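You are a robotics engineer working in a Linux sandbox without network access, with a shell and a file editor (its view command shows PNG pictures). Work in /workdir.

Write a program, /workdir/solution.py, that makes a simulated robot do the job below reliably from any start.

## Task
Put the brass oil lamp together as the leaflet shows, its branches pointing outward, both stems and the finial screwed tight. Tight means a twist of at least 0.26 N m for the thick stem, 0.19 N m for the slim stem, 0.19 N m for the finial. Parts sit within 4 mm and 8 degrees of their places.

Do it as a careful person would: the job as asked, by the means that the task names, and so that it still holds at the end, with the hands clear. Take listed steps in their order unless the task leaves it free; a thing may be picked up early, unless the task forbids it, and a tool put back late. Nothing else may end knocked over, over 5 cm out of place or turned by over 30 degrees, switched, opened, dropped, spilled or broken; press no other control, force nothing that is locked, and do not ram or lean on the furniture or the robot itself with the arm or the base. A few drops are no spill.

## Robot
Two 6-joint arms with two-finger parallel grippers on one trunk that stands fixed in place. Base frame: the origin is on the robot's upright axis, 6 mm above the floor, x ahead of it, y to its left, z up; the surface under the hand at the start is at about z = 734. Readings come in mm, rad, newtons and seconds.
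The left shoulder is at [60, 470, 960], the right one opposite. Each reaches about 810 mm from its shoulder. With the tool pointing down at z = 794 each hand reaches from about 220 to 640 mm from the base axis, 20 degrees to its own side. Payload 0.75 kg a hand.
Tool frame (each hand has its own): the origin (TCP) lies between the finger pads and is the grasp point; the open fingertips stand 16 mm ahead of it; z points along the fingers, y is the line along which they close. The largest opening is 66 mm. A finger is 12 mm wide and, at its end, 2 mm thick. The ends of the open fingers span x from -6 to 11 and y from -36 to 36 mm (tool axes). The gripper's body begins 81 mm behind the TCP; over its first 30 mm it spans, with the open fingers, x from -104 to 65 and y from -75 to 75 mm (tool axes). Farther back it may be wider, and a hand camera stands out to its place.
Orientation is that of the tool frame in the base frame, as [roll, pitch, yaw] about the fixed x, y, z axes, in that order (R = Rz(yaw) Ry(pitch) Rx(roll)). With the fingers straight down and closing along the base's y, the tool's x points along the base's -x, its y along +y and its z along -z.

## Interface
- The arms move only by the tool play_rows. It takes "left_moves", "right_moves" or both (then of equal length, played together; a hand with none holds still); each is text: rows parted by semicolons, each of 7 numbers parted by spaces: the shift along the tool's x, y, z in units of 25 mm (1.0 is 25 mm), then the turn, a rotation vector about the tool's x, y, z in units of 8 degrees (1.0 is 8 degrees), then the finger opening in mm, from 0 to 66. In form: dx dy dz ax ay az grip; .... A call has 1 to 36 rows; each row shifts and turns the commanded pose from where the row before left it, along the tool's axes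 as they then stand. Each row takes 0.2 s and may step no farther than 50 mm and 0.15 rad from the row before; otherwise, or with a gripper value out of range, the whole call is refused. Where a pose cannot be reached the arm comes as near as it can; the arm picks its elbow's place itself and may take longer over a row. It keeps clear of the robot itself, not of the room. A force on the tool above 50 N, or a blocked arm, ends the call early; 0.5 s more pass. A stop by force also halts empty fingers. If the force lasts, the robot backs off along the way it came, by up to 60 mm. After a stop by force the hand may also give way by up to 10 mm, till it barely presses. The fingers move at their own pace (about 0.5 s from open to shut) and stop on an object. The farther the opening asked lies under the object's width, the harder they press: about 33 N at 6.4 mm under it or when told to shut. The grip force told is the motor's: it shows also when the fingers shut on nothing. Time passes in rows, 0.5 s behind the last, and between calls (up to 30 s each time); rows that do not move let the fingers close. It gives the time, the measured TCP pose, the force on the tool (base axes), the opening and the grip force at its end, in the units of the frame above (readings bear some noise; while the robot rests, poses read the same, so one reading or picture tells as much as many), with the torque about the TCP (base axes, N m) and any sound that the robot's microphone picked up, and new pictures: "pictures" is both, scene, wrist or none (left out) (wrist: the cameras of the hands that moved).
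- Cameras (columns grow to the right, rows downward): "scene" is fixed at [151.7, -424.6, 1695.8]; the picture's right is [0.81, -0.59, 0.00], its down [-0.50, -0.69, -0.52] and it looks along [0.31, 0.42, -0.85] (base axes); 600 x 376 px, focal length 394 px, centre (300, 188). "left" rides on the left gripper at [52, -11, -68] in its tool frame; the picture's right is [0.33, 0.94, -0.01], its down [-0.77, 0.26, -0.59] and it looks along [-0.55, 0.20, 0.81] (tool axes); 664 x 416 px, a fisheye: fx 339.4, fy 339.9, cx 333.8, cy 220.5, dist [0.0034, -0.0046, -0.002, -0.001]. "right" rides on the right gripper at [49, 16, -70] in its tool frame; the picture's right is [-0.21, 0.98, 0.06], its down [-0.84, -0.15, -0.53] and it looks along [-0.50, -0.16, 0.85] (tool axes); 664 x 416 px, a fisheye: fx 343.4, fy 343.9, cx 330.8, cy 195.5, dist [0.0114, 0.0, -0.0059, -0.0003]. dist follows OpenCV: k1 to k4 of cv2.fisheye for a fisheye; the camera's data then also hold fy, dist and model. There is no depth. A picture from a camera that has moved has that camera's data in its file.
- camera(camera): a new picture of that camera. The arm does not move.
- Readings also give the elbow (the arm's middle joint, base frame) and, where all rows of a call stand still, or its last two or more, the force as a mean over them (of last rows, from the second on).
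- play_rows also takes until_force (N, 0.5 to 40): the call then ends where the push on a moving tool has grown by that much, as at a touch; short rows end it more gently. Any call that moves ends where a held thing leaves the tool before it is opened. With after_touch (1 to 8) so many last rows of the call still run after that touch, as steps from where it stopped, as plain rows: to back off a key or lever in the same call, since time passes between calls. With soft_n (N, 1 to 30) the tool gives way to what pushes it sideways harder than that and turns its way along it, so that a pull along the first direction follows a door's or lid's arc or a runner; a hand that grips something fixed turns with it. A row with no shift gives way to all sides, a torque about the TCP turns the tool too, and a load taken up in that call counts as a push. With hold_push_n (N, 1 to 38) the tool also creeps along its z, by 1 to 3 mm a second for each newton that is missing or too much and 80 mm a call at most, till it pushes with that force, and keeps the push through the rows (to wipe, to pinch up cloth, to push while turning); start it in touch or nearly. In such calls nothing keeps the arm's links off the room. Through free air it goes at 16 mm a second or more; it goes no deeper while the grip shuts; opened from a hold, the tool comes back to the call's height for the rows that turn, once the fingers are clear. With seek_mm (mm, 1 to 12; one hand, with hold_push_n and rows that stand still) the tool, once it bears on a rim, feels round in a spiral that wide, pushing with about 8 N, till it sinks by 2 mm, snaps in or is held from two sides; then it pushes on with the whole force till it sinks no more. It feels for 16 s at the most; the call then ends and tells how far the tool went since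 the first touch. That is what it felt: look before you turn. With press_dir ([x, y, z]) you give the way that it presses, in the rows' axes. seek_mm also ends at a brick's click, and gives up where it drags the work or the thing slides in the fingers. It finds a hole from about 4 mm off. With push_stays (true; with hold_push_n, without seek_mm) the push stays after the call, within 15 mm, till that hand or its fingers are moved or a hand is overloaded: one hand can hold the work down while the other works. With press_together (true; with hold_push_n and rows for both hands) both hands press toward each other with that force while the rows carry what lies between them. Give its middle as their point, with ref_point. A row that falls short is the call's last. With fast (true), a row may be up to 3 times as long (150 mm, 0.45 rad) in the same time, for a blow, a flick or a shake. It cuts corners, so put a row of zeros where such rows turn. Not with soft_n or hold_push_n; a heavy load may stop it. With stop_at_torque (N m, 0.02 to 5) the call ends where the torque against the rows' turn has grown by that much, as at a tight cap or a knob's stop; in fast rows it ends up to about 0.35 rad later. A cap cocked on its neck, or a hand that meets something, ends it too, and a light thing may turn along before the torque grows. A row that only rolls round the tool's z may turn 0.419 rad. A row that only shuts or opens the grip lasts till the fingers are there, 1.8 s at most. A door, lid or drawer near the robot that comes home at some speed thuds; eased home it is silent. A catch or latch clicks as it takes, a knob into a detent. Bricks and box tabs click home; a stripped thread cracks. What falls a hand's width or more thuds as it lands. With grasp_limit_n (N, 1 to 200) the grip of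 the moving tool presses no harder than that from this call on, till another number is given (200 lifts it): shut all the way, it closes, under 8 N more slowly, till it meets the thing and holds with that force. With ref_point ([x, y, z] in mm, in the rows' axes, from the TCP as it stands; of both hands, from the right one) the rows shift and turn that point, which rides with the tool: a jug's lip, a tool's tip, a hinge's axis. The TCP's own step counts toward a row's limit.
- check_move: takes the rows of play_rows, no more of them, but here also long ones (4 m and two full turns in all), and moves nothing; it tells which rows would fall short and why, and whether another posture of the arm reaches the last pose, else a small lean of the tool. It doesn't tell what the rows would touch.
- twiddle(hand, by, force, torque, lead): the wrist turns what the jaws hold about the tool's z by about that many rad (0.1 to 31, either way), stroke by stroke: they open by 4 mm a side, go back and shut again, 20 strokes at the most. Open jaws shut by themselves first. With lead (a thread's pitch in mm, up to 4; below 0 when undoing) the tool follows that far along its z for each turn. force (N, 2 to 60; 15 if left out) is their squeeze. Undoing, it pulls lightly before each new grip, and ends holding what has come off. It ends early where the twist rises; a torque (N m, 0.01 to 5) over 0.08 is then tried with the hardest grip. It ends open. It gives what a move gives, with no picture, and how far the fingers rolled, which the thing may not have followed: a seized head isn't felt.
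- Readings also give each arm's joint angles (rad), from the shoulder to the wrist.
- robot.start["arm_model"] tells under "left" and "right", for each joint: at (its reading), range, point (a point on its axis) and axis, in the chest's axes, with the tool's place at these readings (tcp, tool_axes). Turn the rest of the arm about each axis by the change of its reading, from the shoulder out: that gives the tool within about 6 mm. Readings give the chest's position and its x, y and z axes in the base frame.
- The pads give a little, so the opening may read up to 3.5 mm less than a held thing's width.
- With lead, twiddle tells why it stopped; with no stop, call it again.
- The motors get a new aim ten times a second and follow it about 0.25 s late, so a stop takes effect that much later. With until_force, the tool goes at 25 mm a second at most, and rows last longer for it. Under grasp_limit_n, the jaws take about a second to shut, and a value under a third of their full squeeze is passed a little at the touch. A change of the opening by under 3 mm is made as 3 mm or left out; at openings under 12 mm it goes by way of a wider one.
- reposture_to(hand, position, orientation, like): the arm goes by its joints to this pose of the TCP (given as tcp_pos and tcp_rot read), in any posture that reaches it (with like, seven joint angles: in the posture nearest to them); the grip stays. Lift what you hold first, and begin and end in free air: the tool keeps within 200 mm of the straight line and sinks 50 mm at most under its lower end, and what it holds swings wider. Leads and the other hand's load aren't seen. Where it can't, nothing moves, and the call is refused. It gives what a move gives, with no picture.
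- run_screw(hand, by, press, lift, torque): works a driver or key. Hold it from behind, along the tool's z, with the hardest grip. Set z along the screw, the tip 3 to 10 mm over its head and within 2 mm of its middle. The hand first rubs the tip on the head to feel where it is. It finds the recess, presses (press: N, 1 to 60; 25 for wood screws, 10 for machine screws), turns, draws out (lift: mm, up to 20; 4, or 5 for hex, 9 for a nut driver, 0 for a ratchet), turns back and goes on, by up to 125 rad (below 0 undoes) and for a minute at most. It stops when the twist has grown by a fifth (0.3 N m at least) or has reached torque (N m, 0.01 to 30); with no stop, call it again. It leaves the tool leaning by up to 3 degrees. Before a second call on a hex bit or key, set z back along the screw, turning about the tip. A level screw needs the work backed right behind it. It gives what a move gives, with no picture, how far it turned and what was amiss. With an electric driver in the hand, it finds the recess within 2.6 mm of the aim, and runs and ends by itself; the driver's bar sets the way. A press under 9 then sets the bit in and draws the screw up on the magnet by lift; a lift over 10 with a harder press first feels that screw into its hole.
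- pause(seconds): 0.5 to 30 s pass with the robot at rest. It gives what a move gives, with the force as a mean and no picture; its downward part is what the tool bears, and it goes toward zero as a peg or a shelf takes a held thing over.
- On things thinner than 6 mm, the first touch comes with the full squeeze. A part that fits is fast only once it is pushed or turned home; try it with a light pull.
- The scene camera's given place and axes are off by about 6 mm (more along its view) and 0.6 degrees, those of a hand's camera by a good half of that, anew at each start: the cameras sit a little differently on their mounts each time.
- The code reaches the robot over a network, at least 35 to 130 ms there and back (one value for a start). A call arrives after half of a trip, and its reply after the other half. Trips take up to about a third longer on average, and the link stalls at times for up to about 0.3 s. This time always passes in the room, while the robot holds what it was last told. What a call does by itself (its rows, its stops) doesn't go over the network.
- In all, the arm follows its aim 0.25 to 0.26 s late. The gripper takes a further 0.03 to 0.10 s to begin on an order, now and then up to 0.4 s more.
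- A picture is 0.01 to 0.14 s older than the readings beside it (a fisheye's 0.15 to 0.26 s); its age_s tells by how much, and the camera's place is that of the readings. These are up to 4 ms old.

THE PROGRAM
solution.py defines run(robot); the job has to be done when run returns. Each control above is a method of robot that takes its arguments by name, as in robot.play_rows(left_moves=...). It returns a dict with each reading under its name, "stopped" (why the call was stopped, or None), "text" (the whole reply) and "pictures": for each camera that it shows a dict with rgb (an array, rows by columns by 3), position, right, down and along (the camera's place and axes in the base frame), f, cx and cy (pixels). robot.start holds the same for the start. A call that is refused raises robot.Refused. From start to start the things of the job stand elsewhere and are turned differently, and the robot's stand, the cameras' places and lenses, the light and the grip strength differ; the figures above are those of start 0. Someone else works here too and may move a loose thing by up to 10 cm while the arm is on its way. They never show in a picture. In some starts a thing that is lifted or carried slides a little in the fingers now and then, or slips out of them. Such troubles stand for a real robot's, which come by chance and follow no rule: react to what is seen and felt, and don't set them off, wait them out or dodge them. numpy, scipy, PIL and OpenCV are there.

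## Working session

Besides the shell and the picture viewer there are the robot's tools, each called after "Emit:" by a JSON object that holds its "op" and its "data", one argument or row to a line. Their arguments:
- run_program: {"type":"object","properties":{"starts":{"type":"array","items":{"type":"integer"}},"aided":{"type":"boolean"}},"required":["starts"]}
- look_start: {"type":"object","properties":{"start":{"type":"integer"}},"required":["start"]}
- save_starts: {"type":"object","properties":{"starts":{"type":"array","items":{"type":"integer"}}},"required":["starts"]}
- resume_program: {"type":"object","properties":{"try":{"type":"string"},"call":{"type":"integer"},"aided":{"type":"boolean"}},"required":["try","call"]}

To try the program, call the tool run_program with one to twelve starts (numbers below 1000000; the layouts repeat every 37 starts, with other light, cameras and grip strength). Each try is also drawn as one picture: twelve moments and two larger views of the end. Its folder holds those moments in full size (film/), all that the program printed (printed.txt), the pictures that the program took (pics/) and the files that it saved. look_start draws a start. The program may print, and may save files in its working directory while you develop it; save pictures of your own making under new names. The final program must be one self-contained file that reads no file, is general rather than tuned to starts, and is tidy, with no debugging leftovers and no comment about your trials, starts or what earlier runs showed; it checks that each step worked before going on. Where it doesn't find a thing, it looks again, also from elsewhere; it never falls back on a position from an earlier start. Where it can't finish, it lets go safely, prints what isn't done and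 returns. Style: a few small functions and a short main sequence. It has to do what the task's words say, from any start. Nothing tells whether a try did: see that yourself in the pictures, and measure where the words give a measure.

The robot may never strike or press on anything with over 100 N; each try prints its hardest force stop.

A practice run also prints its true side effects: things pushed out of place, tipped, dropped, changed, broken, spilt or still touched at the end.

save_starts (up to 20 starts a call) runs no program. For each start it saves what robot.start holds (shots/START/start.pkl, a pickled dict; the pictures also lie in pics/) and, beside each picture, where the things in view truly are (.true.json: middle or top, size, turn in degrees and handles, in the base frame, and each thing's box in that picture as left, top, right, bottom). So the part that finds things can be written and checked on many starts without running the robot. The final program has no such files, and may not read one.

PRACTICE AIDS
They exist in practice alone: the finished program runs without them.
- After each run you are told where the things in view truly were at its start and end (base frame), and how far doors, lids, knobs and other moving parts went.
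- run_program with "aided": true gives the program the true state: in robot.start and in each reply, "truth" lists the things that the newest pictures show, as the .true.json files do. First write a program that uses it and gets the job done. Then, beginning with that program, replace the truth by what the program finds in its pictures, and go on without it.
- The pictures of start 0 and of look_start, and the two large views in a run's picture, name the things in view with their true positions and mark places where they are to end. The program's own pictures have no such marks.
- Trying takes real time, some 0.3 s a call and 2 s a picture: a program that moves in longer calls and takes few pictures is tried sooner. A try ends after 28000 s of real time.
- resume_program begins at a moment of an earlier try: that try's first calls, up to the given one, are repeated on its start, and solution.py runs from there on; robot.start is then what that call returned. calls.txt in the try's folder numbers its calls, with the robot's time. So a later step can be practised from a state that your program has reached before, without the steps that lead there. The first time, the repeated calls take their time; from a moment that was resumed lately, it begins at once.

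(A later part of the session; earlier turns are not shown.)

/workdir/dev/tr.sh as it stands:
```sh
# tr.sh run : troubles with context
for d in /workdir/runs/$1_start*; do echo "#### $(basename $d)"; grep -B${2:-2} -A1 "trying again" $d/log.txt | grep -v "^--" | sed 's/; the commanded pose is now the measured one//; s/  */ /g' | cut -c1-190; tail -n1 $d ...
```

Emit:
{"op": "run_program", "data": {
  "starts": [27,29,44,45,48,49,50,51,52,53,54,56]
}}

```text
start 27: the program ran to its end; ended at 2574 s after 1536 calls; force stops 0; side effects: none; picture: runs/042_start27/film.png
truly, at the start (base frame, mm): lamp foot middle [476.0, -63.0, 778.0], turned -37.0 degrees; drip dish middle [438.0, 416.0, 768.0], turned 59.0 degrees; lamp hub middle [410.0, 273.0, 771.0], turned -138.0 degrees; spouted oil dish middle [513.0, 273.0, 768.0], turned -108.0 degrees; lamp branch middle [510.0, -340.0, 777.0], turned 65.0 degrees; oil cup middle [346.0, -275.0, 774.0], turned -78.0 degrees; lamp branch middle [282.0, -322.0, 765.0], turned 95.0 degrees; oil cup middle [494.0, -473.0, 762.0], turned -65.0 degrees; lamp branch middle [466.0, -385.0, 788.0], turned 91.0 degrees; oil cup middle [460.0, -250.0, 774.0], turned 53.0 degrees; lamp branch middle [530.0, -231.0, 765.0], turned -12.0 degrees; oil cup middle [403.0, -475.0, 762.0], turned -55.0 degrees; thick stem middle [311.0, 404.0, 777.0], turned 55.0 degrees; slim stem middle [291.0, 207.0, 772.0], turned -8.0 degrees; finial middle [349.0, 217.0, 770.0], turned 1.0 degrees; stem board middle [415.0, 298.0, 757.0], turned -88.0 degrees
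truly, at the end (base frame, mm): lamp foot middle [321.0, 46.0, 778.0], turned -38.0 degrees; drip dish middle [322.0, 46.0, 791.0], turned -93.0 degrees; lamp hub middle [321.0, 46.0, 871.0], turned -112.0 degrees; spouted oil dish middle [321.0, 44.0, 966.0], turned 13.0 degrees; lamp branch middle [343.0, 102.0, 882.0], turned 68.0 degrees; oil cup middle [412.0, 9.0, 908.0], turned -1.0 degrees; lamp branch middle [377.0, 24.0, 882.0], turned -22.0 degrees; oil cup middle [229.0, 83.0, 908.0], turned -27.0 degrees; lamp branch middle [298.0, -10.0, 882.0], turned -112.0 degrees; oil cup middle [283.0, -46.0, 908.0], turned 145.0 degrees; lamp branch middle [264.0, 69.0, 882.0], turned 158.0 degrees; oil cup middle [358.0, 138.0, 908.0], turned -97.0 degrees; thick stem middle [321.0, 46.0, 847.0], turned 23.0 degrees; slim stem middle [321.0, 46.0, 934.0], turned 28.0 degrees; finial middle [321.0, 46.0, 1004.0], turned 141.0 degrees; branch board middle [428.0, -319.0, 767.0], turned -89.0 degrees
765 branch: the branch has shifted in the hand
1476 finial: stopped in row 6 (left hand): the held thing left the tool; th
END 1536 2574.2 3344

start 29: the program ran to its end; ended at 2637 s after 1521 calls; force stops 0; side effects: none; picture: runs/042_start29/film.png
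truly, at the start (base frame, mm): lamp foot middle [519.0, 39.0, 775.0], turned 119.0 degrees; drip dish middle [555.0, 417.0, 765.0], turned 88.0 degrees; lamp hub middle [440.0, 250.0, 768.0], turned -3.0 degrees; spouted oil dish middle [546.0, 233.0, 765.0], turned -15.0 degrees; lamp branch middle [254.0, -382.0, 773.0], turned -80.0 degrees; oil cup middle [420.0, -307.0, 771.0], turned -1.0 degrees; lamp branch middle [294.0, -285.0, 762.0], turned -172.0 degrees; oil cup middle [362.0, -243.0, 771.0], turned 13.0 degrees; lamp branch middle [450.0, -401.0, 766.0], turned -78.0 degrees; oil cup middle [526.0, -348.0, 771.0], turned -33.0 degrees; lamp branch middle [371.0, -354.0, 777.0], turned -105.0 degrees; oil cup middle [521.0, -452.0, 771.0], turned -10.0 degrees; thick stem middle [435.0, 331.0, 774.0], turned 111.0 degrees; slim stem middle [323.0, 326.0, 769.0], turned 179.0 degrees; finial middle [332.0, 103.0, 755.0], turned -27.0 degrees; stem board middle [464.0, 279.0, 755.0], turned -85.0 degrees
truly, at the end (base frame, mm): lamp foot middle [317.0, -37.0, 775.0], turned 145.0 degrees; drip dish middle [317.0, -36.0, 787.0], turned 162.0 degrees; lamp hub middle [317.0, -36.0, 862.0], turned -83.0 degrees; spouted oil dish middle [314.0, -35.0, 953.0], turned -122.0 degrees; lamp branch middle [374.0, -30.0, 873.0], turned 7.0 degrees; oil cup middle [224.0, -47.0, 897.0], turned 21.0 degrees; lamp branch middle [310.0, 21.0, 873.0], turned 97.0 degrees; oil cup middle [306.0, 57.0, 898.0], turned -40.0 degrees; lamp branch middle [260.0, -43.0, 873.0], turned -173.0 degrees; oil cup middle [411.0, -25.0, 898.0], turned -71.0 degrees; lamp branch middle [324.0, -93.0, 873.0], turned -83.0 degrees; oil cup middle [328.0, -129.0, 898.0], turned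 -161.0 degrees; thick stem middle [317.0, -37.0, 840.0], turned 147.0 degrees; slim stem middle [317.0, -37.0, 922.0], turned 137.0 degrees; finial middle [317.0, -37.0, 989.0], turned -65.0 degrees; branch board middle [400.0, -312.0, 764.0], turned -101.0 degrees
END 1521 2637.3 3390

start 44: the program ran to its end; ended at 2592 s after 1500 calls; force stops 0; side effects: none; picture: runs/042_start44/film.png
truly, at the start (base frame, mm): lamp foot middle [439.0, 56.0, 780.0], turned -134.0 degrees; drip dish middle [590.0, 407.0, 770.0], turned 44.0 degrees; lamp hub middle [451.0, 354.0, 772.0], turned -134.0 degrees; spouted oil dish middle [558.0, 267.0, 770.0], turned -55.0 degrees; lamp branch middle [367.0, -376.0, 763.0], turned -179.0 degrees; oil cup middle [318.0, -145.0, 776.0], turned 98.0 degrees; lamp branch middle [439.0, -267.0, 767.0], turned -138.0 degrees; oil cup middle [375.0, -159.0, 776.0], turned -25.0 degrees; lamp branch middle [478.0, -374.0, 770.0], turned -82.0 degrees; oil cup middle [468.0, -153.0, 776.0], turned -61.0 degrees; lamp branch middle [302.0, -292.0, 767.0], turned -141.0 degrees; oil cup middle [521.0, -193.0, 776.0], turned -143.0 degrees; thick stem middle [350.0, 450.0, 779.0], turned -122.0 degrees; slim stem middle [462.0, 460.0, 774.0], turned -140.0 degrees; finial middle [476.0, 246.0, 772.0], turned -7.0 degrees; stem board middle [460.0, 342.0, 759.0], turned -81.0 degrees
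truly, at the end (base frame, mm): lamp foot middle [314.0, 43.0, 780.0], turned -159.0 degrees; drip dish middle [314.0, 43.0, 792.0], turned -29.0 degrees; lamp hub middle [315.0, 42.0, 868.0], turned -119.0 degrees; spouted oil dish middle [311.0, 44.0, 959.0], turned -92.0 degrees; lamp branch middle [264.0, 70.0, 878.0], turned 151.0 degrees; oil cup middle [397.0, -3.0, 904.0], turned -5.0 degrees; lamp branch middle [343.0, 93.0, 878.0], turned 61.0 degrees; oil cup middle [269.0, -40.0, 904.0], turned 42.0 degrees; lamp branch middle [287.0, -8.0, 878.0], turned -119.0 degrees; oil cup middle [232.0, 88.0, 904.0], turned 47.0 degrees; lamp branch middle [365.0, 14.0, 878.0], turned -29.0 degrees; oil cup middle [360.0, 126.0, 904.0], turned 2.0 degrees; thick stem middle [314.0, 43.0, 845.0], turned 30.0 degrees; slim stem middle [314.0, 43.0, 929.0], turned 53.0 degrees; finial middle [314.0, 43.0, 996.0], turned -133.0 degrees; stem board middle [460.0, 342.0, 759.0], turned -81.0 degrees
1401 cup: the cup does not sit on its seat
1410 cup: the cup is not where it was
END 1500 2591.6 3312

start 45: the program ran to its end; ended at 2668 s after 1558 calls; force stops 0; side effects: none; picture: runs/042_start45/film.png
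truly, at the start (base frame, mm): lamp foot middle [488.0, 43.0, 760.0], turned 25.0 degrees; drip dish middle [594.0, 411.0, 751.0], turned -89.0 degrees; lamp hub middle [497.0, 294.0, 753.0], turned 106.0 degrees; spouted oil dish middle [578.0, 267.0, 751.0], turned 34.0 degrees; lamp branch middle [438.0, -324.0, 748.0], turned -174.0 degrees; oil cup middle [423.0, -261.0, 756.0], turned -112.0 degrees; lamp branch middle [504.0, -378.0, 767.0], turned 55.0 degrees; oil cup middle [502.0, -242.0, 756.0], turned -49.0 degrees; lamp branch middle [591.0, -307.0, 748.0], turned -124.0 degrees; oil cup middle [570.0, -229.0, 756.0], turned -143.0 degrees; lamp branch middle [640.0, -343.0, 754.0], turned 118.0 degrees; oil cup middle [623.0, -241.0, 756.0], turned 156.0 degrees; thick stem middle [387.0, 382.0, 784.0], turned 96.0 degrees; slim stem middle [368.0, 327.0, 754.0], turned -85.0 degrees; finial middle [464.0, 247.0, 752.0], turned -152.0 degrees; stem board middle [489.0, 331.0, 741.0], turned -76.0 degrees
truly, at the end (base frame, mm): lamp foot middle [382.0, 84.0, 760.0], turned 46.0 degrees; drip dish middle [382.0, 84.0, 772.0], turned 74.0 degrees; lamp hub middle [383.0, 85.0, 844.0], turned 162.0 degrees; spouted oil dish middle [383.0, 82.0, 930.0], turned 9.0 degrees; lamp branch middle [331.0, 102.0, 853.0], turned 162.0 degrees; oil cup middle [354.0, -1.0, 877.0], turned 31.0 degrees; lamp branch middle [366.0, 32.0, 853.0], turned -108.0 degrees; oil cup middle [298.0, 113.0, 877.0], turned -53.0 degrees; lamp branch middle [400.0, 137.0, 853.0], turned 72.0 degrees; oil cup middle [468.0, 57.0, 877.0], turned -64.0 degrees; lamp branch middle [435.0, 68.0, 853.0], turned -18.0 degrees; oil cup middle [411.0, 170.0, 877.0], turned 162.0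 degrees; thick stem middle [382.0, 84.0, 822.0], turned 155.0 degrees; slim stem middle [382.0, 84.0, 901.0], turned 58.0 degrees; finial middle [382.0, 84.0, 964.0], turned -90.0 degrees; stem board middle [489.0, 331.0, 741.0], turned -76.0 degrees
END 1558 2667.4 3550

start 48: the program ran to its end; ended at 2465 s after 1476 calls; force stops 0; side effects: none; picture: runs/042_start48/film.png
truly, at the start (base frame, mm): lamp foot middle [500.0, 12.0, 776.0], turned -88.0 degrees; drip dish middle [569.0, 369.0, 766.0], turned 71.0 degrees; lamp hub middle [459.0, 275.0, 769.0], turned -177.0 degrees; spouted oil dish middle [326.0, 391.0, 766.0], turned -66.0 degrees; lamp branch middle [586.0, -397.0, 771.0], turned 95.0 degrees; oil cup middle [567.0, -209.0, 772.0], turned -30.0 degrees; lamp branch middle [459.0, -253.0, 763.0], turned -2.0 degrees; oil cup middle [469.0, -189.0, 772.0], turned 23.0 degrees; lamp branch middle [660.0, -345.0, 762.0], turned 168.0 degrees; oil cup middle [528.0, -409.0, 772.0], turned -170.0 degrees; lamp branch middle [667.0, -407.0, 771.0], turned 176.0 degrees; oil cup middle [566.0, -276.0, 772.0], turned -65.0 degrees; thick stem middle [446.0, 396.0, 775.0], turned -140.0 degrees; slim stem middle [350.0, 246.0, 770.0], turned -24.0 degrees; finial middle [476.0, 219.0, 768.0], turned 137.0 degrees; stem board middle [479.0, 318.0, 755.0], turned -89.0 degrees
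truly, at the end (base frame, mm): lamp foot middle [378.0, 78.0, 776.0], turned -60.0 degrees; drip dish middle [377.0, 78.0, 789.0], turned 17.0 degrees; lamp hub middle [378.0, 77.0, 870.0], turned -98.0 degrees; spouted oil dish middle [376.0, 78.0, 966.0], turned -125.0 degrees; lamp branch middle [370.0, 17.0, 881.0], turned -98.0 degrees; oil cup middle [391.0, 176.0, 907.0], turned 73.0 degrees; lamp branch middle [386.0, 138.0, 881.0], turned 82.0 degrees; oil cup middle [279.0, 91.0, 907.0], turned 36.0 degrees; lamp branch middle [439.0, 69.0, 881.0], turned -8.0 degrees; oil cup middle [365.0, -22.0, 907.0], turned -16.0 degrees; lamp branch middle [317.0, 86.0, 881.0], turned 172.0 degrees; oil cup middle [477.0, 64.0, 907.0], turned -41.0 degrees; thick stem middle [378.0, 78.0, 845.0], turned -137.0 degrees; slim stem middle [378.0, 78.0, 934.0], turned -138.0 degrees; finial middle [378.0, 78.0, 1004.0], turned 135.0 degrees; stem board middle [479.0, 318.0, 755.0], turned -89.0 degrees
END 1476 2465.3 3209

start 49: the program ran to its end; ended at 2617 s after 1578 calls; force stops 0; side effects: none; picture: runs/042_start49/film.png
truly, at the start (base frame, mm): lamp foot middle [375.0, 68.0, 762.0], turned 180.0 degrees; drip dish middle [632.0, 377.0, 750.0], turned 180.0 degrees; spouted oil dish middle [565.0, 251.0, 753.0], turned 96.0 degrees; lamp branch middle [314.0, -306.0, 750.0], turned -168.0 degrees; oil cup middle [285.0, -435.0, 747.0], turned 96.0 degrees; lamp branch middle [286.0, -232.0, 747.0], turned -39.0 degrees; oil cup middle [475.0, -310.0, 758.0], turned 85.0 degrees; lamp branch middle [437.0, -452.0, 739.0], turned 146.0 degrees; oil cup middle [558.0, -453.0, 747.0], turned 78.0 degrees; lamp branch middle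 [412.0, -310.0, 750.0], turned 80.0 degrees; oil cup middle [556.0, -208.0, 758.0], turned -1.0 degrees; thick stem middle [533.0, 367.0, 761.0], turned 110.0 degrees; slim stem middle [532.0, 443.0, 756.0], turned -110.0 degrees; finial middle [311.0, 259.0, 743.0], turned -148.0 degrees; branch board middle [427.0, -286.0, 752.0], turned -96.0 degrees; stem board middle [475.0, 342.0, 743.0], turned -92.0 degrees
truly, at the end (base frame, mm): lamp foot middle [301.0, 48.0, 762.0], turned 172.0 degrees; drip dish middle [301.0, 47.0, 773.0], turned 72.0 degrees; lamp hub middle [301.0, 47.0, 845.0], turned -115.0 degrees; spouted oil dish middle [301.0, 45.0, 930.0], turned 18.0 degrees; lamp branch middle [350.0, 24.0, 854.0], turned -25.0 degrees; oil cup middle [339.0, 127.0, 878.0], turned -117.0 degrees; lamp branch middle [324.0, 96.0, 854.0], turned 65.0 degrees; oil cup middle [263.0, -33.0, 878.0], turned -163.0 degrees; lamp branch middle [252.0, 70.0, 854.0], turned 155.0 degrees; oil cup middle [220.0, 85.0, 878.0], turned -93.0 degrees; lamp branch middle [278.0, -2.0, 854.0], turned -115.0 degrees; oil cup middle [381.0, 9.0, 878.0], turned 30.0 degrees; thick stem middle [301.0, 48.0, 823.0], turned 98.0 degrees; slim stem middle [301.0, 48.0, 901.0], turned 59.0 degrees; finial middle [301.0, 48.0, 964.0], turned -101.0 degrees; stem board middle [475.0, 342.0, 743.0], turned -92.0 degrees
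402 thick stem: stopped in row 1 (left hand): the held thing left the tool
1290 finial: the finial has shifted in the hand
END 1578 2616.9 3531

start 50: the program ran to its end; ended at 2936 s after 1667 calls; force stops 1, the hardest at 50 N; side effects: none; picture: runs/042_start50/film.png
truly, at the start (base frame, mm): lamp foot middle [563.0, 2.0, 761.0], turned 144.0 degrees; drip dish middle [641.0, 397.0, 752.0], turned 95.0 degrees; lamp hub middle [397.0, 371.0, 754.0], turned -175.0 degrees; spouted oil dish middle [636.0, 278.0, 752.0], turned 67.0 degrees; lamp branch middle [572.0, -508.0, 740.0], turned 171.0 degrees; oil cup middle [365.0, -260.0, 758.0], turned 152.0 degrees; lamp branch middle [432.0, -420.0, 760.0], turned 78.0 degrees; oil cup middle [518.0, -261.0, 758.0], turned -46.0 degrees; lamp branch middle [383.0, -351.0, 749.0], turned 144.0 degrees; oil cup middle [344.0, -395.0, 758.0], turned 129.0 degrees; lamp branch middle [499.0, -359.0, 749.0], turned 30.0 degrees; oil cup middle [621.0, -350.0, 758.0], turned 55.0 degrees; thick stem middle [478.0, 367.0, 760.0], turned -38.0 degrees; slim stem middle [517.0, 296.0, 755.0], turned -155.0 degrees; finial middle [548.0, 207.0, 753.0], turned -8.0 degrees; stem board middle [539.0, 310.0, 741.0], turned -77.0 degrees
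truly, at the end (base frame, mm): lamp foot middle [394.0, -108.0, 761.0], turned 69.0 degrees; drip dish middle [394.0, -108.0, 773.0], turned 59.0 degrees; lamp hub middle [394.0, -109.0, 848.0], turned -179.0 degrees; spouted oil dish middle [393.0, -110.0, 937.0], turned -44.0 degrees; lamp branch middle [393.0, -52.0, 858.0], turned 91.0 degrees; oil cup middle [396.0, -201.0, 883.0], turned -174.0 degrees; lamp branch middle [451.0, -107.0, 858.0], turned 1.0 degrees; oil cup middle [302.0, -111.0, 883.0], turned 13.0 degrees; lamp branch middle [396.0, -165.0, 858.0], turned -89.0 degrees; lamp branch middle [338.0, -110.0, 858.0], turned -179.0 degrees; oil cup middle [487.0, -106.0, 883.0], turned 85.0 degrees; thick stem middle [394.0, -108.0, 825.0], turned -101.0 degrees; slim stem middle [394.0, -108.0, 907.0], turned -63.0 degrees; finial middle [394.0, -108.0, 973.0], turned 165.0 degrees; branch board middle [492.0, -345.0, 751.0], turned -97.0 degrees; stem board middle [539.0, 310.0, 741.0], turned -77.0 degrees
761 branch: out of reach
880 branch: stopped in row 1 (right hand): the force on the tool passed it
1019 branch: the branch has shifted in the hand
1332 spouted dish: stopped in row 8 (left hand): the held thing left the to
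END 1667 2935.6 3842

start 51: the program ran to its end; ended at 2586 s after 1457 calls; force stops 0; side effects: none; picture: runs/042_start51/film.png
truly, at the start (base frame, mm): lamp foot middle [625.0, 108.0, 769.0], turned 45.0 degrees; drip dish middle [643.0, 488.0, 759.0], turned 32.0 degrees; lamp hub middle [355.0, 436.0, 761.0], turned -138.0 degrees; spouted oil dish middle [581.0, 333.0, 759.0], turned -81.0 degrees; lamp branch middle [521.0, -355.0, 743.0], turned -167.0 degrees; oil cup middle [397.0, -116.0, 765.0], turned 54.0 degrees; lamp branch middle [479.0, -174.0, 756.0], turned 12.0 degrees; oil cup middle [403.0, -212.0, 765.0], turned 132.0 degrees; lamp branch middle [534.0, -247.0, 756.0], turned 12.0 degrees; oil cup middle [659.0, -345.0, 754.0], turned -27.0 degrees; lamp branch middle [658.0, -184.0, 756.0], turned -1.0 degrees; oil cup middle [526.0, -94.0, 765.0], turned 163.0 degrees; thick stem middle [489.0, 462.0, 768.0], turned -91.0 degrees; slim stem middle [340.0, 528.0, 750.0], turned 153.0 degrees; finial middle [389.0, 282.0, 751.0], turned 115.0 degrees; stem board middle [508.0, 419.0, 748.0], turned -100.0 degrees
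truly, at the end (base frame, mm): lamp foot middle [426.0, 121.0, 769.0], turned 69.0 degrees; drip dish middle [425.0, 122.0, 782.0], turned -52.0 degrees; lamp hub middle [425.0, 121.0, 861.0], turned -176.0 degrees; spouted oil dish middle [427.0, 121.0, 955.0], turned 75.0 degrees; lamp branch middle [485.0, 126.0, 871.0], turned 4.0 degrees; oil cup middle [327.0, 114.0, 897.0], turned -61.0 degrees; lamp branch middle [365.0, 117.0, 871.0], turned -176.0 degrees; oil cup middle [432.0, 23.0, 897.0], turned -48.0 degrees; oil cup middle [523.0, 128.0, 897.0], turned 110.0 degrees; lamp branch middle [429.0, 61.0, 871.0], turned -86.0 degrees; oil cup middle [418.0, 220.0, 897.0], turned -150.0 degrees; thick stem middle [426.0, 121.0, 837.0], turned 109.0 degrees; slim stem middle [426.0, 121.0, 923.0], turned 28.0 degrees; finial middle [426.0, 121.0, 993.0], turned 25.0 degrees; stem board middle [508.0, 419.0, 748.0], turned -100.0 degrees; branch board middle [540.0, -180.0, 758.0], turned -85.0 degrees
984 cup: the cup is not where it was
END 1457 2586.1 3334

start 52: the program ran to its end; ended at 2460 s after 1474 calls; force stops 0; side effects: none; picture: runs/042_start52/film.png
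truly, at the start (base frame, mm): lamp foot middle [448.0, 119.0, 770.0], turned 102.0 degrees; drip dish middle [519.0, 489.0, 760.0], turned -53.0 degrees; lamp hub middle [407.0, 497.0, 762.0], turned -109.0 degrees; spouted oil dish middle [506.0, 346.0, 760.0], turned 111.0 degrees; lamp branch middle [392.0, -265.0, 768.0], turned 5.0 degrees; oil cup middle [322.0, -164.0, 766.0], turned -72.0 degrees; lamp branch middle [400.0, -169.0, 757.0], turned 3.0 degrees; oil cup middle [403.0, -102.0, 766.0], turned 44.0 degrees; lamp branch middle [511.0, -316.0, 752.0], turned -178.0 degrees; oil cup middle [425.0, -316.0, 766.0], turned -29.0 degrees; lamp branch middle [586.0, -283.0, 755.0], turned -63.0 degrees; oil cup middle [513.0, -126.0, 766.0], turned -60.0 degrees; thick stem middle [410.0, 407.0, 769.0], turned 130.0 degrees; slim stem middle [607.0, 453.0, 755.0], turned 133.0 degrees; finial middle [287.0, 316.0, 761.0], turned 178.0 degrees; stem board middle [431.0, 421.0, 749.0], turned -86.0 degrees
truly, at the end (base frame, mm): lamp foot middle [345.0, 55.0, 770.0], turned 98.0 degrees; drip dish middle [345.0, 53.0, 783.0], turned 89.0 degrees; lamp hub middle [345.0, 54.0, 863.0], turned -105.0 degrees; spouted oil dish middle [347.0, 53.0, 960.0], turned 72.0 degrees; lamp branch middle [329.0, -5.0, 874.0], turned -105.0 degrees; oil cup middle [249.0, 80.0, 901.0], turned -122.0 degrees; lamp branch middle [361.0, 113.0, 874.0], turned 75.0 degrees; oil cup middle [441.0, 27.0, 901.0], turned 16.0 degrees; lamp branch middle [404.0, 38.0, 874.0], turned -15.0 degrees; oil cup middle [319.0, -42.0, 901.0], turned -82.0 degrees; lamp branch middle [286.0, 71.0, 874.0], turned 165.0 degrees; oil cup middle [371.0, 150.0, 901.0], turned -93.0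 degrees; thick stem middle [345.0, 55.0, 839.0], turned -18.0 degrees; slim stem middle [345.0, 55.0, 927.0], turned -20.0 degrees; finial middle [345.0, 55.0, 998.0], turned -176.0 degrees; stem board middle [431.0, 421.0, 749.0], turned -86.0 degrees
END 1474 2459.6 3269

start 53: the program ran to its end; ended at 2560 s after 1466 calls; force stops 0; side effects: none; picture: runs/042_start53/film.png
truly, at the start (base frame, mm): lamp foot middle [561.0, -2.0, 775.0], turned -47.0 degrees; drip dish middle [641.0, 360.0, 766.0], turned 86.0 degrees; lamp hub middle [478.0, 224.0, 768.0], turned 155.0 degrees; spouted oil dish middle [574.0, 181.0, 766.0], turned -109.0 degrees; lamp branch middle [416.0, -365.0, 761.0], turned 156.0 degrees; oil cup middle [514.0, -465.0, 771.0], turned -146.0 degrees; lamp branch middle [403.0, -497.0, 762.0], turned -36.0 degrees; oil cup middle [470.0, -280.0, 771.0], turned -11.0 degrees; lamp branch middle [377.0, -391.0, 766.0], turned 168.0 degrees; oil cup middle [589.0, -318.0, 771.0], turned 19.0 degrees; lamp branch middle [637.0, -398.0, 763.0], turned -36.0 degrees; oil cup middle [653.0, -326.0, 771.0], turned -135.0 degrees; thick stem middle [409.0, 389.0, 762.0], turned 46.0 degrees; slim stem middle [485.0, 367.0, 769.0], turned -147.0 degrees; finial middle [445.0, 154.0, 769.0], turned -84.0 degrees; branch board middle [539.0, -358.0, 765.0], turned -104.0 degrees
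truly, at the end (base frame, mm): lamp foot middle [413.0, -115.0, 775.0], turned -64.0 degrees; drip dish middle [413.0, -115.0, 786.0], turned -57.0 degrees; lamp hub middle [413.0, -115.0, 858.0], turned 170.0 degrees; spouted oil dish middle [411.0, -114.0, 943.0], turned -127.0 degrees; lamp branch middle [467.0, -125.0, 867.0], turned -10.0 degrees; oil cup middle [325.0, -101.0, 891.0], turned -157.0 degrees; lamp branch middle [404.0, -169.0, 867.0], turned -100.0 degrees; oil cup middle [398.0, -203.0, 891.0], turned 165.0 degrees; lamp branch middle [359.0, -106.0, 867.0], turned 170.0 degrees; oil cup middle [428.0, -28.0, 891.0], turned 31.0 degrees; lamp branch middle [422.0, -62.0, 867.0], turned 80.0 degrees; oil cup middle [501.0, -130.0, 891.0], turned -118.0 degrees; thick stem middle [413.0, -115.0, 836.0], turned -113.0 degrees; slim stem middle [413.0, -115.0, 914.0], turned -169.0 degrees; finial middle [413.0, -115.0, 977.0], turned 64.0 degrees; branch board middle [539.0, -358.0, 765.0], turned -104.0 degrees
163 foot: the foot is not where it was
END 1466 2560.2 3154

start 54: the program ran to its end; ended at 2363 s after 1379 calls; force stops 0; side effects: none; picture: runs/042_start54/film.png
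truly, at the start (base frame, mm): lamp foot middle [562.0, -14.0, 770.0], turned -135.0 degrees; drip dish middle [606.0, 449.0, 761.0], turned -107.0 degrees; lamp hub middle [497.0, 391.0, 763.0], turned -161.0 degrees; spouted oil dish middle [574.0, 245.0, 761.0], turned -67.0 degrees; lamp branch middle [301.0, -348.0, 757.0], turned 34.0 degrees; oil cup middle [379.0, -422.0, 755.0], turned -124.0 degrees; lamp branch middle [316.0, -226.0, 769.0], turned -74.0 degrees; oil cup middle [442.0, -199.0, 767.0], turned -88.0 degrees; lamp branch middle [525.0, -411.0, 756.0], turned -31.0 degrees; oil cup middle [447.0, -430.0, 755.0], turned -56.0 degrees; lamp branch middle [591.0, -355.0, 755.0], turned 129.0 degrees; oil cup middle [416.0, -282.0, 767.0], turned -110.0 degrees; thick stem middle [508.0, 493.0, 769.0], turned 161.0 degrees; slim stem middle [433.0, 439.0, 765.0], turned 124.0 degrees; finial middle [403.0, 295.0, 765.0], turned -3.0 degrees; stem board middle [532.0, 343.0, 751.0], turned -105.0 degrees
truly, at the end (base frame, mm): lamp foot middle [387.0, 75.0, 770.0], turned -137.0 degrees; drip dish middle [387.0, 75.0, 783.0], turned -180.0 degrees; lamp hub middle [386.0, 75.0, 856.0], turned 173.0 degrees; spouted oil dish middle [388.0, 77.0, 945.0], turned 132.0 degrees; lamp branch middle [442.0, 68.0, 866.0], turned -7.0 degrees; oil cup middle [397.0, 167.0, 891.0], turned 150.0 degrees; lamp branch middle [380.0, 19.0, 866.0], turned -97.0 degrees; oil cup middle [295.0, 86.0, 891.0], turned -98.0 degrees; lamp branch middle [331.0, 82.0, 866.0], turned 173.0 degrees; oil cup middle [478.0, 64.0, 891.0], turned -66.0 degrees; lamp branch middle [393.0, 131.0, 866.0], turned 83.0 degrees; oil cup middle [375.0, -16.0, 891.0],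 turned 162.0 degrees; thick stem middle [387.0, 75.0, 834.0], turned -151.0 degrees; slim stem middle [387.0, 75.0, 915.0], turned -147.0 degrees; finial middle [387.0, 75.0, 980.0], turned -151.0 degrees; stem board middle [532.0, 343.0, 751.0], turned -105.0 degrees
END 1379 2363.0 2994

start 56: the program ran to its end; ended at 2543 s after 1496 calls; force stops 0; side effects: none; picture: runs/042_start56/film.png
truly, at the start (base frame, mm): lamp foot middle [566.0, 33.0, 764.0], turned -170.0 degrees; drip dish middle [660.0, 470.0, 754.0], turned -114.0 degrees; lamp hub middle [481.0, 487.0, 756.0], turned 92.0 degrees; spouted oil dish middle [656.0, 289.0, 754.0], turned 98.0 degrees; lamp branch middle [312.0, -348.0, 749.0], turned 62.0 degrees; oil cup middle [376.0, -248.0, 760.0], turned -56.0 degrees; lamp branch middle [426.0, -350.0, 773.0], turned 85.0 degrees; oil cup middle [446.0, -180.0, 760.0], turned 91.0 degrees; lamp branch middle [500.0, -414.0, 762.0], turned -9.0 degrees; oil cup middle [495.0, -214.0, 760.0], turned 25.0 degrees; lamp branch middle [599.0, -383.0, 762.0], turned -42.0 degrees; oil cup middle [595.0, -283.0, 760.0], turned 46.0 degrees; thick stem middle [512.0, 429.0, 763.0], turned 77.0 degrees; slim stem middle [400.0, 397.0, 758.0], turned -102.0 degrees; finial middle [441.0, 268.0, 755.0], turned -17.0 degrees; stem board middle [539.0, 362.0, 743.0], turned -98.0 degrees
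truly, at the end (base frame, mm): lamp foot middle [406.0, 109.0, 764.0], turned -169.0 degrees; drip dish middle [407.0, 109.0, 776.0], turned 138.0 degrees; lamp hub middle [407.0, 109.0, 853.0], turned 85.0 degrees; spouted oil dish middle [407.0, 108.0, 946.0], turned 52.0 degrees; lamp branch middle [412.0, 167.0, 864.0], turned 85.0 degrees; oil cup middle [398.0, 13.0, 889.0], turned -169.0 degrees; lamp branch middle [401.0, 50.0, 864.0], turned -95.0 degrees; oil cup middle [311.0, 118.0, 889.0], turned -156.0 degrees; lamp branch middle [348.0, 114.0, 864.0], turned 175.0 degrees; oil cup middle [503.0, 100.0, 889.0], turned 145.0 degrees; lamp branch middle [465.0, 104.0, 864.0], turned -5.0 degrees; oil cup middle [416.0, 204.0, 889.0], turned 59.0 degrees; thick stem middle [406.0, 109.0, 830.0], turned 48.0 degrees; slim stem middle [406.0, 109.0, 915.0], turned 66.0 degrees; finial middle [406.0, 109.0, 983.0], turned -6.0 degrees; stem board middle [539.0, 362.0, 743.0], turned -98.0 degrees
868 branch: the branch is not where it was
END 1496 2543.3 3165
```

View /workdir/runs/042_start50/film.png

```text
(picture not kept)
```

```bash
cd /workdir; sh dev/tr.sh 042 | cut -c1-220; awk '$1>=740 && $1<=1030 || /^==/ || /^  >>/ || /again/' runs/042_start50/log.txt | awk '/== 7[0-9][0-9] /,/== 10[3-9][0-9] /' | cut -c1-230 | head -120
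```

```text
#### 042_start27
753 lifted 18.6
765 in hand [-1.12 -0.55 1.51 -0. 0. -0.02] off [15.27 -0.26 47.94 -0.01 -0. ] like 0.85 0.50 lamp [325.14 42.94 744.78]
branch: the branch has shifted in the hand; trying again
 at 765 ['mount', 'insert', 'aim']
1475 tighten 4 0.04 0.11
 >> 1476 play_rows stopped in row 6 (left hand): the held thing left the tool
finial: stopped in row 6 (left hand): the held thing left the tool; trying again
 at 1476 ['secure', 'screw', 'twist', 'follow', 'play']
END 1536 2574.2 3344
#### 042_start29
END 1521 2637.3 3390
#### 042_start44
1401 spot [8 4 0] [np.float64(0.53), np.float64(0.53)]
1401 inspect cup [ 2.58 -1.92 0.1 -0.03 0.07 0. ] -1.2 lamp [319.88 42.65 747.23]
cup: the cup does not sit on its seat; trying again
 at 1401 ['secure', 'inspect']
== 1401 cup t=2390 real=3086
1410 confirm <cup [368.1 122.9 901.1] tilt 0.0> -1.2 -1.2
cup: the cup is not where it was; trying again
 at 1410 ['mount', 'fetch', 'examine', 'confirm']
END 1500 2591.6 3312
#### 042_start45
END 1558 2667.4 3550
#### 042_start48
END 1476 2465.3 3209
#### 042_start49
400 tighten 18 0.26 0.13
 >> 402 play_rows stopped in row 1 (left hand): the held thing left the tool
thick stem: stopped in row 1 (left hand): the held thing left the tool; trying again
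 at 402 ['secure', 'screw', 'tighten', 'twist', 'follow', 'play']
1279 lifted 19.6
1290 in hand [ 1.29 -0.66 -1.81 0. -0.08 0.01] off [-0.3 -1.23 28.33 -0.01 0.07] like 0.92 0.83 lamp [302.99 44.22 733.21]
finial: the finial has shifted in the hand; trying again
 at 1290 ['mount', 'insert', 'aim']
END 1578 2616.9 3531
#### 042_start50
760 confirm <branch [584.6 -72.9 856.1] tilt 54.0> 0.86 0.97
 >> 761 play_rows left hand out of reach, approached as far as the arm can: row 1 (row 1: joint 4 at its end (1 is at the shoulder); short by 19.0 mm and 0.035 rad)
branch: out of reach; trying again
 at 761 ['mount', 'hand_over', 'seize', 'close_on', 'slide', 'follow', 'play']
879 creep 1.0,0.3,4.1 0.3,0.1,0.0
 >> 880 play_rows stopped in row 1 (right hand): the force on the tool passed its limit at 50 N (the readings are from after the stop)
branch: stopped in row 1 (right hand): the force on the tool passed its limit at 50 N (the readings are from after the stop); trying again
 at 880 ['mount', 'fetch', 'pick', 'seize', 'close_on', 'jaws', 'play']
1008 lifted 19.5
1019 in hand [-3.21 -0.03 7.45 -0.02 -0.19 -0.02] off [ 9.8 3.39 17.94 0.02 -0.19] like 0.95 0.88 lamp [ 412.69 -107.77 730.1 ]
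branch: the branch has shifted in the hand; trying again
 at 1019 ['mount', 'insert', 'aim']
1330 lifted 16.0
 >> 1332 play_rows heard: thud | stopped in row 8 (left hand): the held thing left the tool
spouted dish: stopped in row 8 (left hand): the held thing left the tool; trying again
 at 1332 ['mount', 'insert', 'come_to', 'travel', 'go', 'follow', 'play']
END 1667 2935.6 3842
#### 042_start51
== 973 cup t=1702 real=1952
984 confirm <cup [ 524.7 -100.1 765.6] tilt 0.0> -1.2 -1.2
cup: the cup is not where it was; trying again
 at 984 ['mount', 'fetch', 'examine', 'confirm']
END 1457 2586.1 3334
#### 042_start52
END 1474 2459.6 3269
#### 042_start53
== 154 foot t=293 real=269
163 confirm <foot [ 423.5 -114.2 773.7] tilt 0.0> 0.07 -0.92
foot: the foot is not where it was; trying again
 at 163 ['place_foot', 'examine', 'confirm']
END 1466 2560.2 3154
#### 042_start54
END 1379 2363.0 2994
#### 042_start56
== 857 branch t=1414 real=1631
868 confirm <branch [480.1 -88.1 754.9] tilt 67.6> 0.04 -0.37
branch: the branch is not where it was; trying again
 at 868 ['mount', 'fetch', 'examine', 'confirm']
END 1496 2543.3 3165
== 728 branch t=1281 real=1454
746    creep 0.0,-2.9,3.0 0.2,-1.4,1.5
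747   seize right <branch [ 585.4 -506.4  740.8] tilt 70.8> width 14.2 10.9 tool z [-0.08  0.6  -0.8 ] at [65. 10. -8.]
748   lifted 14.9
756   confirm <branch [584.6 -73.  856.5] tilt 53.9> 0.81 0.77
760   confirm <branch [584.6 -72.9 856.1] tilt 54.0> 0.86 0.97
  >> 761 play_rows left hand out of reach, approached as far as the arm can: row 1 (row 1: joint 4 at its end (1 is at the shoulder); short by 19.0 mm and 0.035 rad)
branch: out of reach; trying again
== 761 branch t=1348 real=1573
769   in hand [-0.25  0.01 -0.14  0.   -0.   -0.  ]
775   set down [ 4.4  -1.7   1.39]
784   confirm <branch [ 519.3 -597.6  737.9] tilt 89.4> 0.98 0.94
788   confirm <branch [ 519.7 -597.2  738. ] tilt 89.2> 0.97 0.91
796    creep -0.2,-0.4,4.7 -0.1,-0.7,0.5
797   seize right <branch [ 519.7 -597.2  738. ] tilt 89.2> width 11.2 10.9 tool z [ 0.31  0.07 -0.95] at [ 46.  10. -10.]
798   lifted 18.7
807   confirm <branch [496.   85.7 846.6] tilt 53.4> 0.96 0.92
810   confirm <branch [496.1  85.7 846.8] tilt 53.3> 0.92 0.73
818    creep -0.7,3.8,2.0 0.3,-0.2,0.7
819   seize left <branch [496.1  85.7 846.8] tilt 53.3> width 7.6 7.2 tool z [ 0.21 -0.9  -0.37] at [29.  0. 20.]
835   in hand [-1.83 -0.23 -1.64  0.01 -0.01 -0.  ] off [ 9.78 -2.97 38.64 -0.01 -0.01] like 0.91 0.91 lamp [ 412.57 -105.1   730.56]
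841    creep -0.4,-0.6,3.1 0.2,-0.7,0.7
848   sunk [ 1.02  0.25 -0.15] lean 32
852   in hand [-0.31 -0.14  0.44 -0.   -0.    0.  ] off [ 0.81 -1.32 -0.58 -0.   -0.  ] like 0.91 0.83 lamp [ 412.48 -105.5   730.4 ]
862   inspect branch [-0.1  -0.29 -0.89  0.    0.    0.01] 0.9 lamp [ 413.37 -103.95  731.08]
== 862 branch t=1522 real=1794
868   confirm <branch [ 397.7 -346.5  750.3] tilt 89.9> 0.91 0.95
871   confirm <branch [ 397.2 -347.3  750.6] tilt 90.0> 0.94 0.93
879    creep 1.0,0.3,4.1 0.3,0.1,0.0
  >> 880 play_rows stopped in row 1 (right hand): the force on the tool passed its limit at 50 N (the readings are from after the stop); the commanded pose is now the measured one
branch: stopped in row 1 (right hand): the force on the tool passed its limit at 50 N (the readings are from after the stop); the commanded pose is now the measured one; trying again
== 880 branch t=1552 real=1819
889   confirm <branch [ 396.4 -347.6  749.5] tilt 90.2> 0.93 0.83
892   confirm <branch [ 396.2 -347.7  749.5] tilt 89.8> 0.95 0.96
900    creep 0.7,0.2,4.6 0.0,-0.0,-0.5
901   seize right <branch [ 396.2 -347.7  749.5] tilt 89.8> width 10.8 10.9 tool z [-0.04  0.03 -1.  ] at [21. 11. 16.]
902   lifted 19.1
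910   confirm <branch [538.4 -65.1 849.8] tilt 76.1> 0.81 0.87
913   confirm <branch [538.4 -65.  849.6] tilt 75.8> 0.82 0.91
922    creep -2.8,2.3,2.7 0.3,-0.4,0.4
923   seize left <branch [538.4 -65.  849.6] tilt 75.8> width 7.4 7.2 tool z [ 0.53 -0.4  -0.74] at [79.  0. -4.]
934   confirm <branch [578.6 -23.6 811.3] tilt 60.5> 0.94 0.91
937   confirm <branch [578.4 -23.4 811. ] tilt 60.4> 0.91 0.78
945    creep -1.4,-3.3,2.6 -0.7,-0.2,-0.4
946   seize right <branch [578.4 -23.4 811. ] tilt 60.4> width 7.6 7.2 tool z [ 0.35  0.67 -0.65] at [18.  0. 24.]
961   in hand [ 0.99 -0.58 -0.38  0.01 -0.   -0.02] off [ 6.4   0.26 40.88  0.02  0.  ] like 0.95 0.91 lamp [ 413.27 -106.06  730.34]
967    creep -0.3,0.4,3.5 0.3,0.5,-0.4
974   sunk [ 0.2  -0.57  0.62] lean 18
978   in hand [-0.07 -0.    0.41 -0.01  0.02  0.  ] off [ 0.88  0.22 -0.38 -0.   -0.02] like 0.90 0.46 lamp [ 412.88 -106.23  730.56]
989   inspect branch [ 1.05 -0.61  0.75 -0.01  0.    0.01] 0.87 lamp [ 412.1  -104.81  729.66]
== 989 branch t=1739 real=2053
995   confirm <branch [ 446.4 -418.5  759.6] tilt 8.2> 0.91 0.76
998   confirm <branch [ 446.7 -418.6  759.9] tilt 8.0> 0.88 0.87
1006    creep -1.3,0.3,3.3 -1.2,0.1,0.2
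1007   seize right <branch [ 446.7 -418.6  759.9] tilt 8.0> width 7.4 7.2 tool z [-0.03 -0.13 -0.99] at [53.  0.  1.]
1008   lifted 19.5
1019   in hand [-3.21 -0.03  7.45 -0.02 -0.19 -0.02] off [ 9.8   3.39 17.94  0.02 -0.19] like 0.95 0.88 lamp [ 412.69 -107.77  730.1 ]
branch: the branch has shifted in the hand; trying again
== 1019 branch t=1790 real=2114
1020   lifted 25.0
1025   in hand [ 0.16 -0.18 -0.43  0.01 -0.01 -0.  ]
== 1090 cup t=1916 real=2259
```

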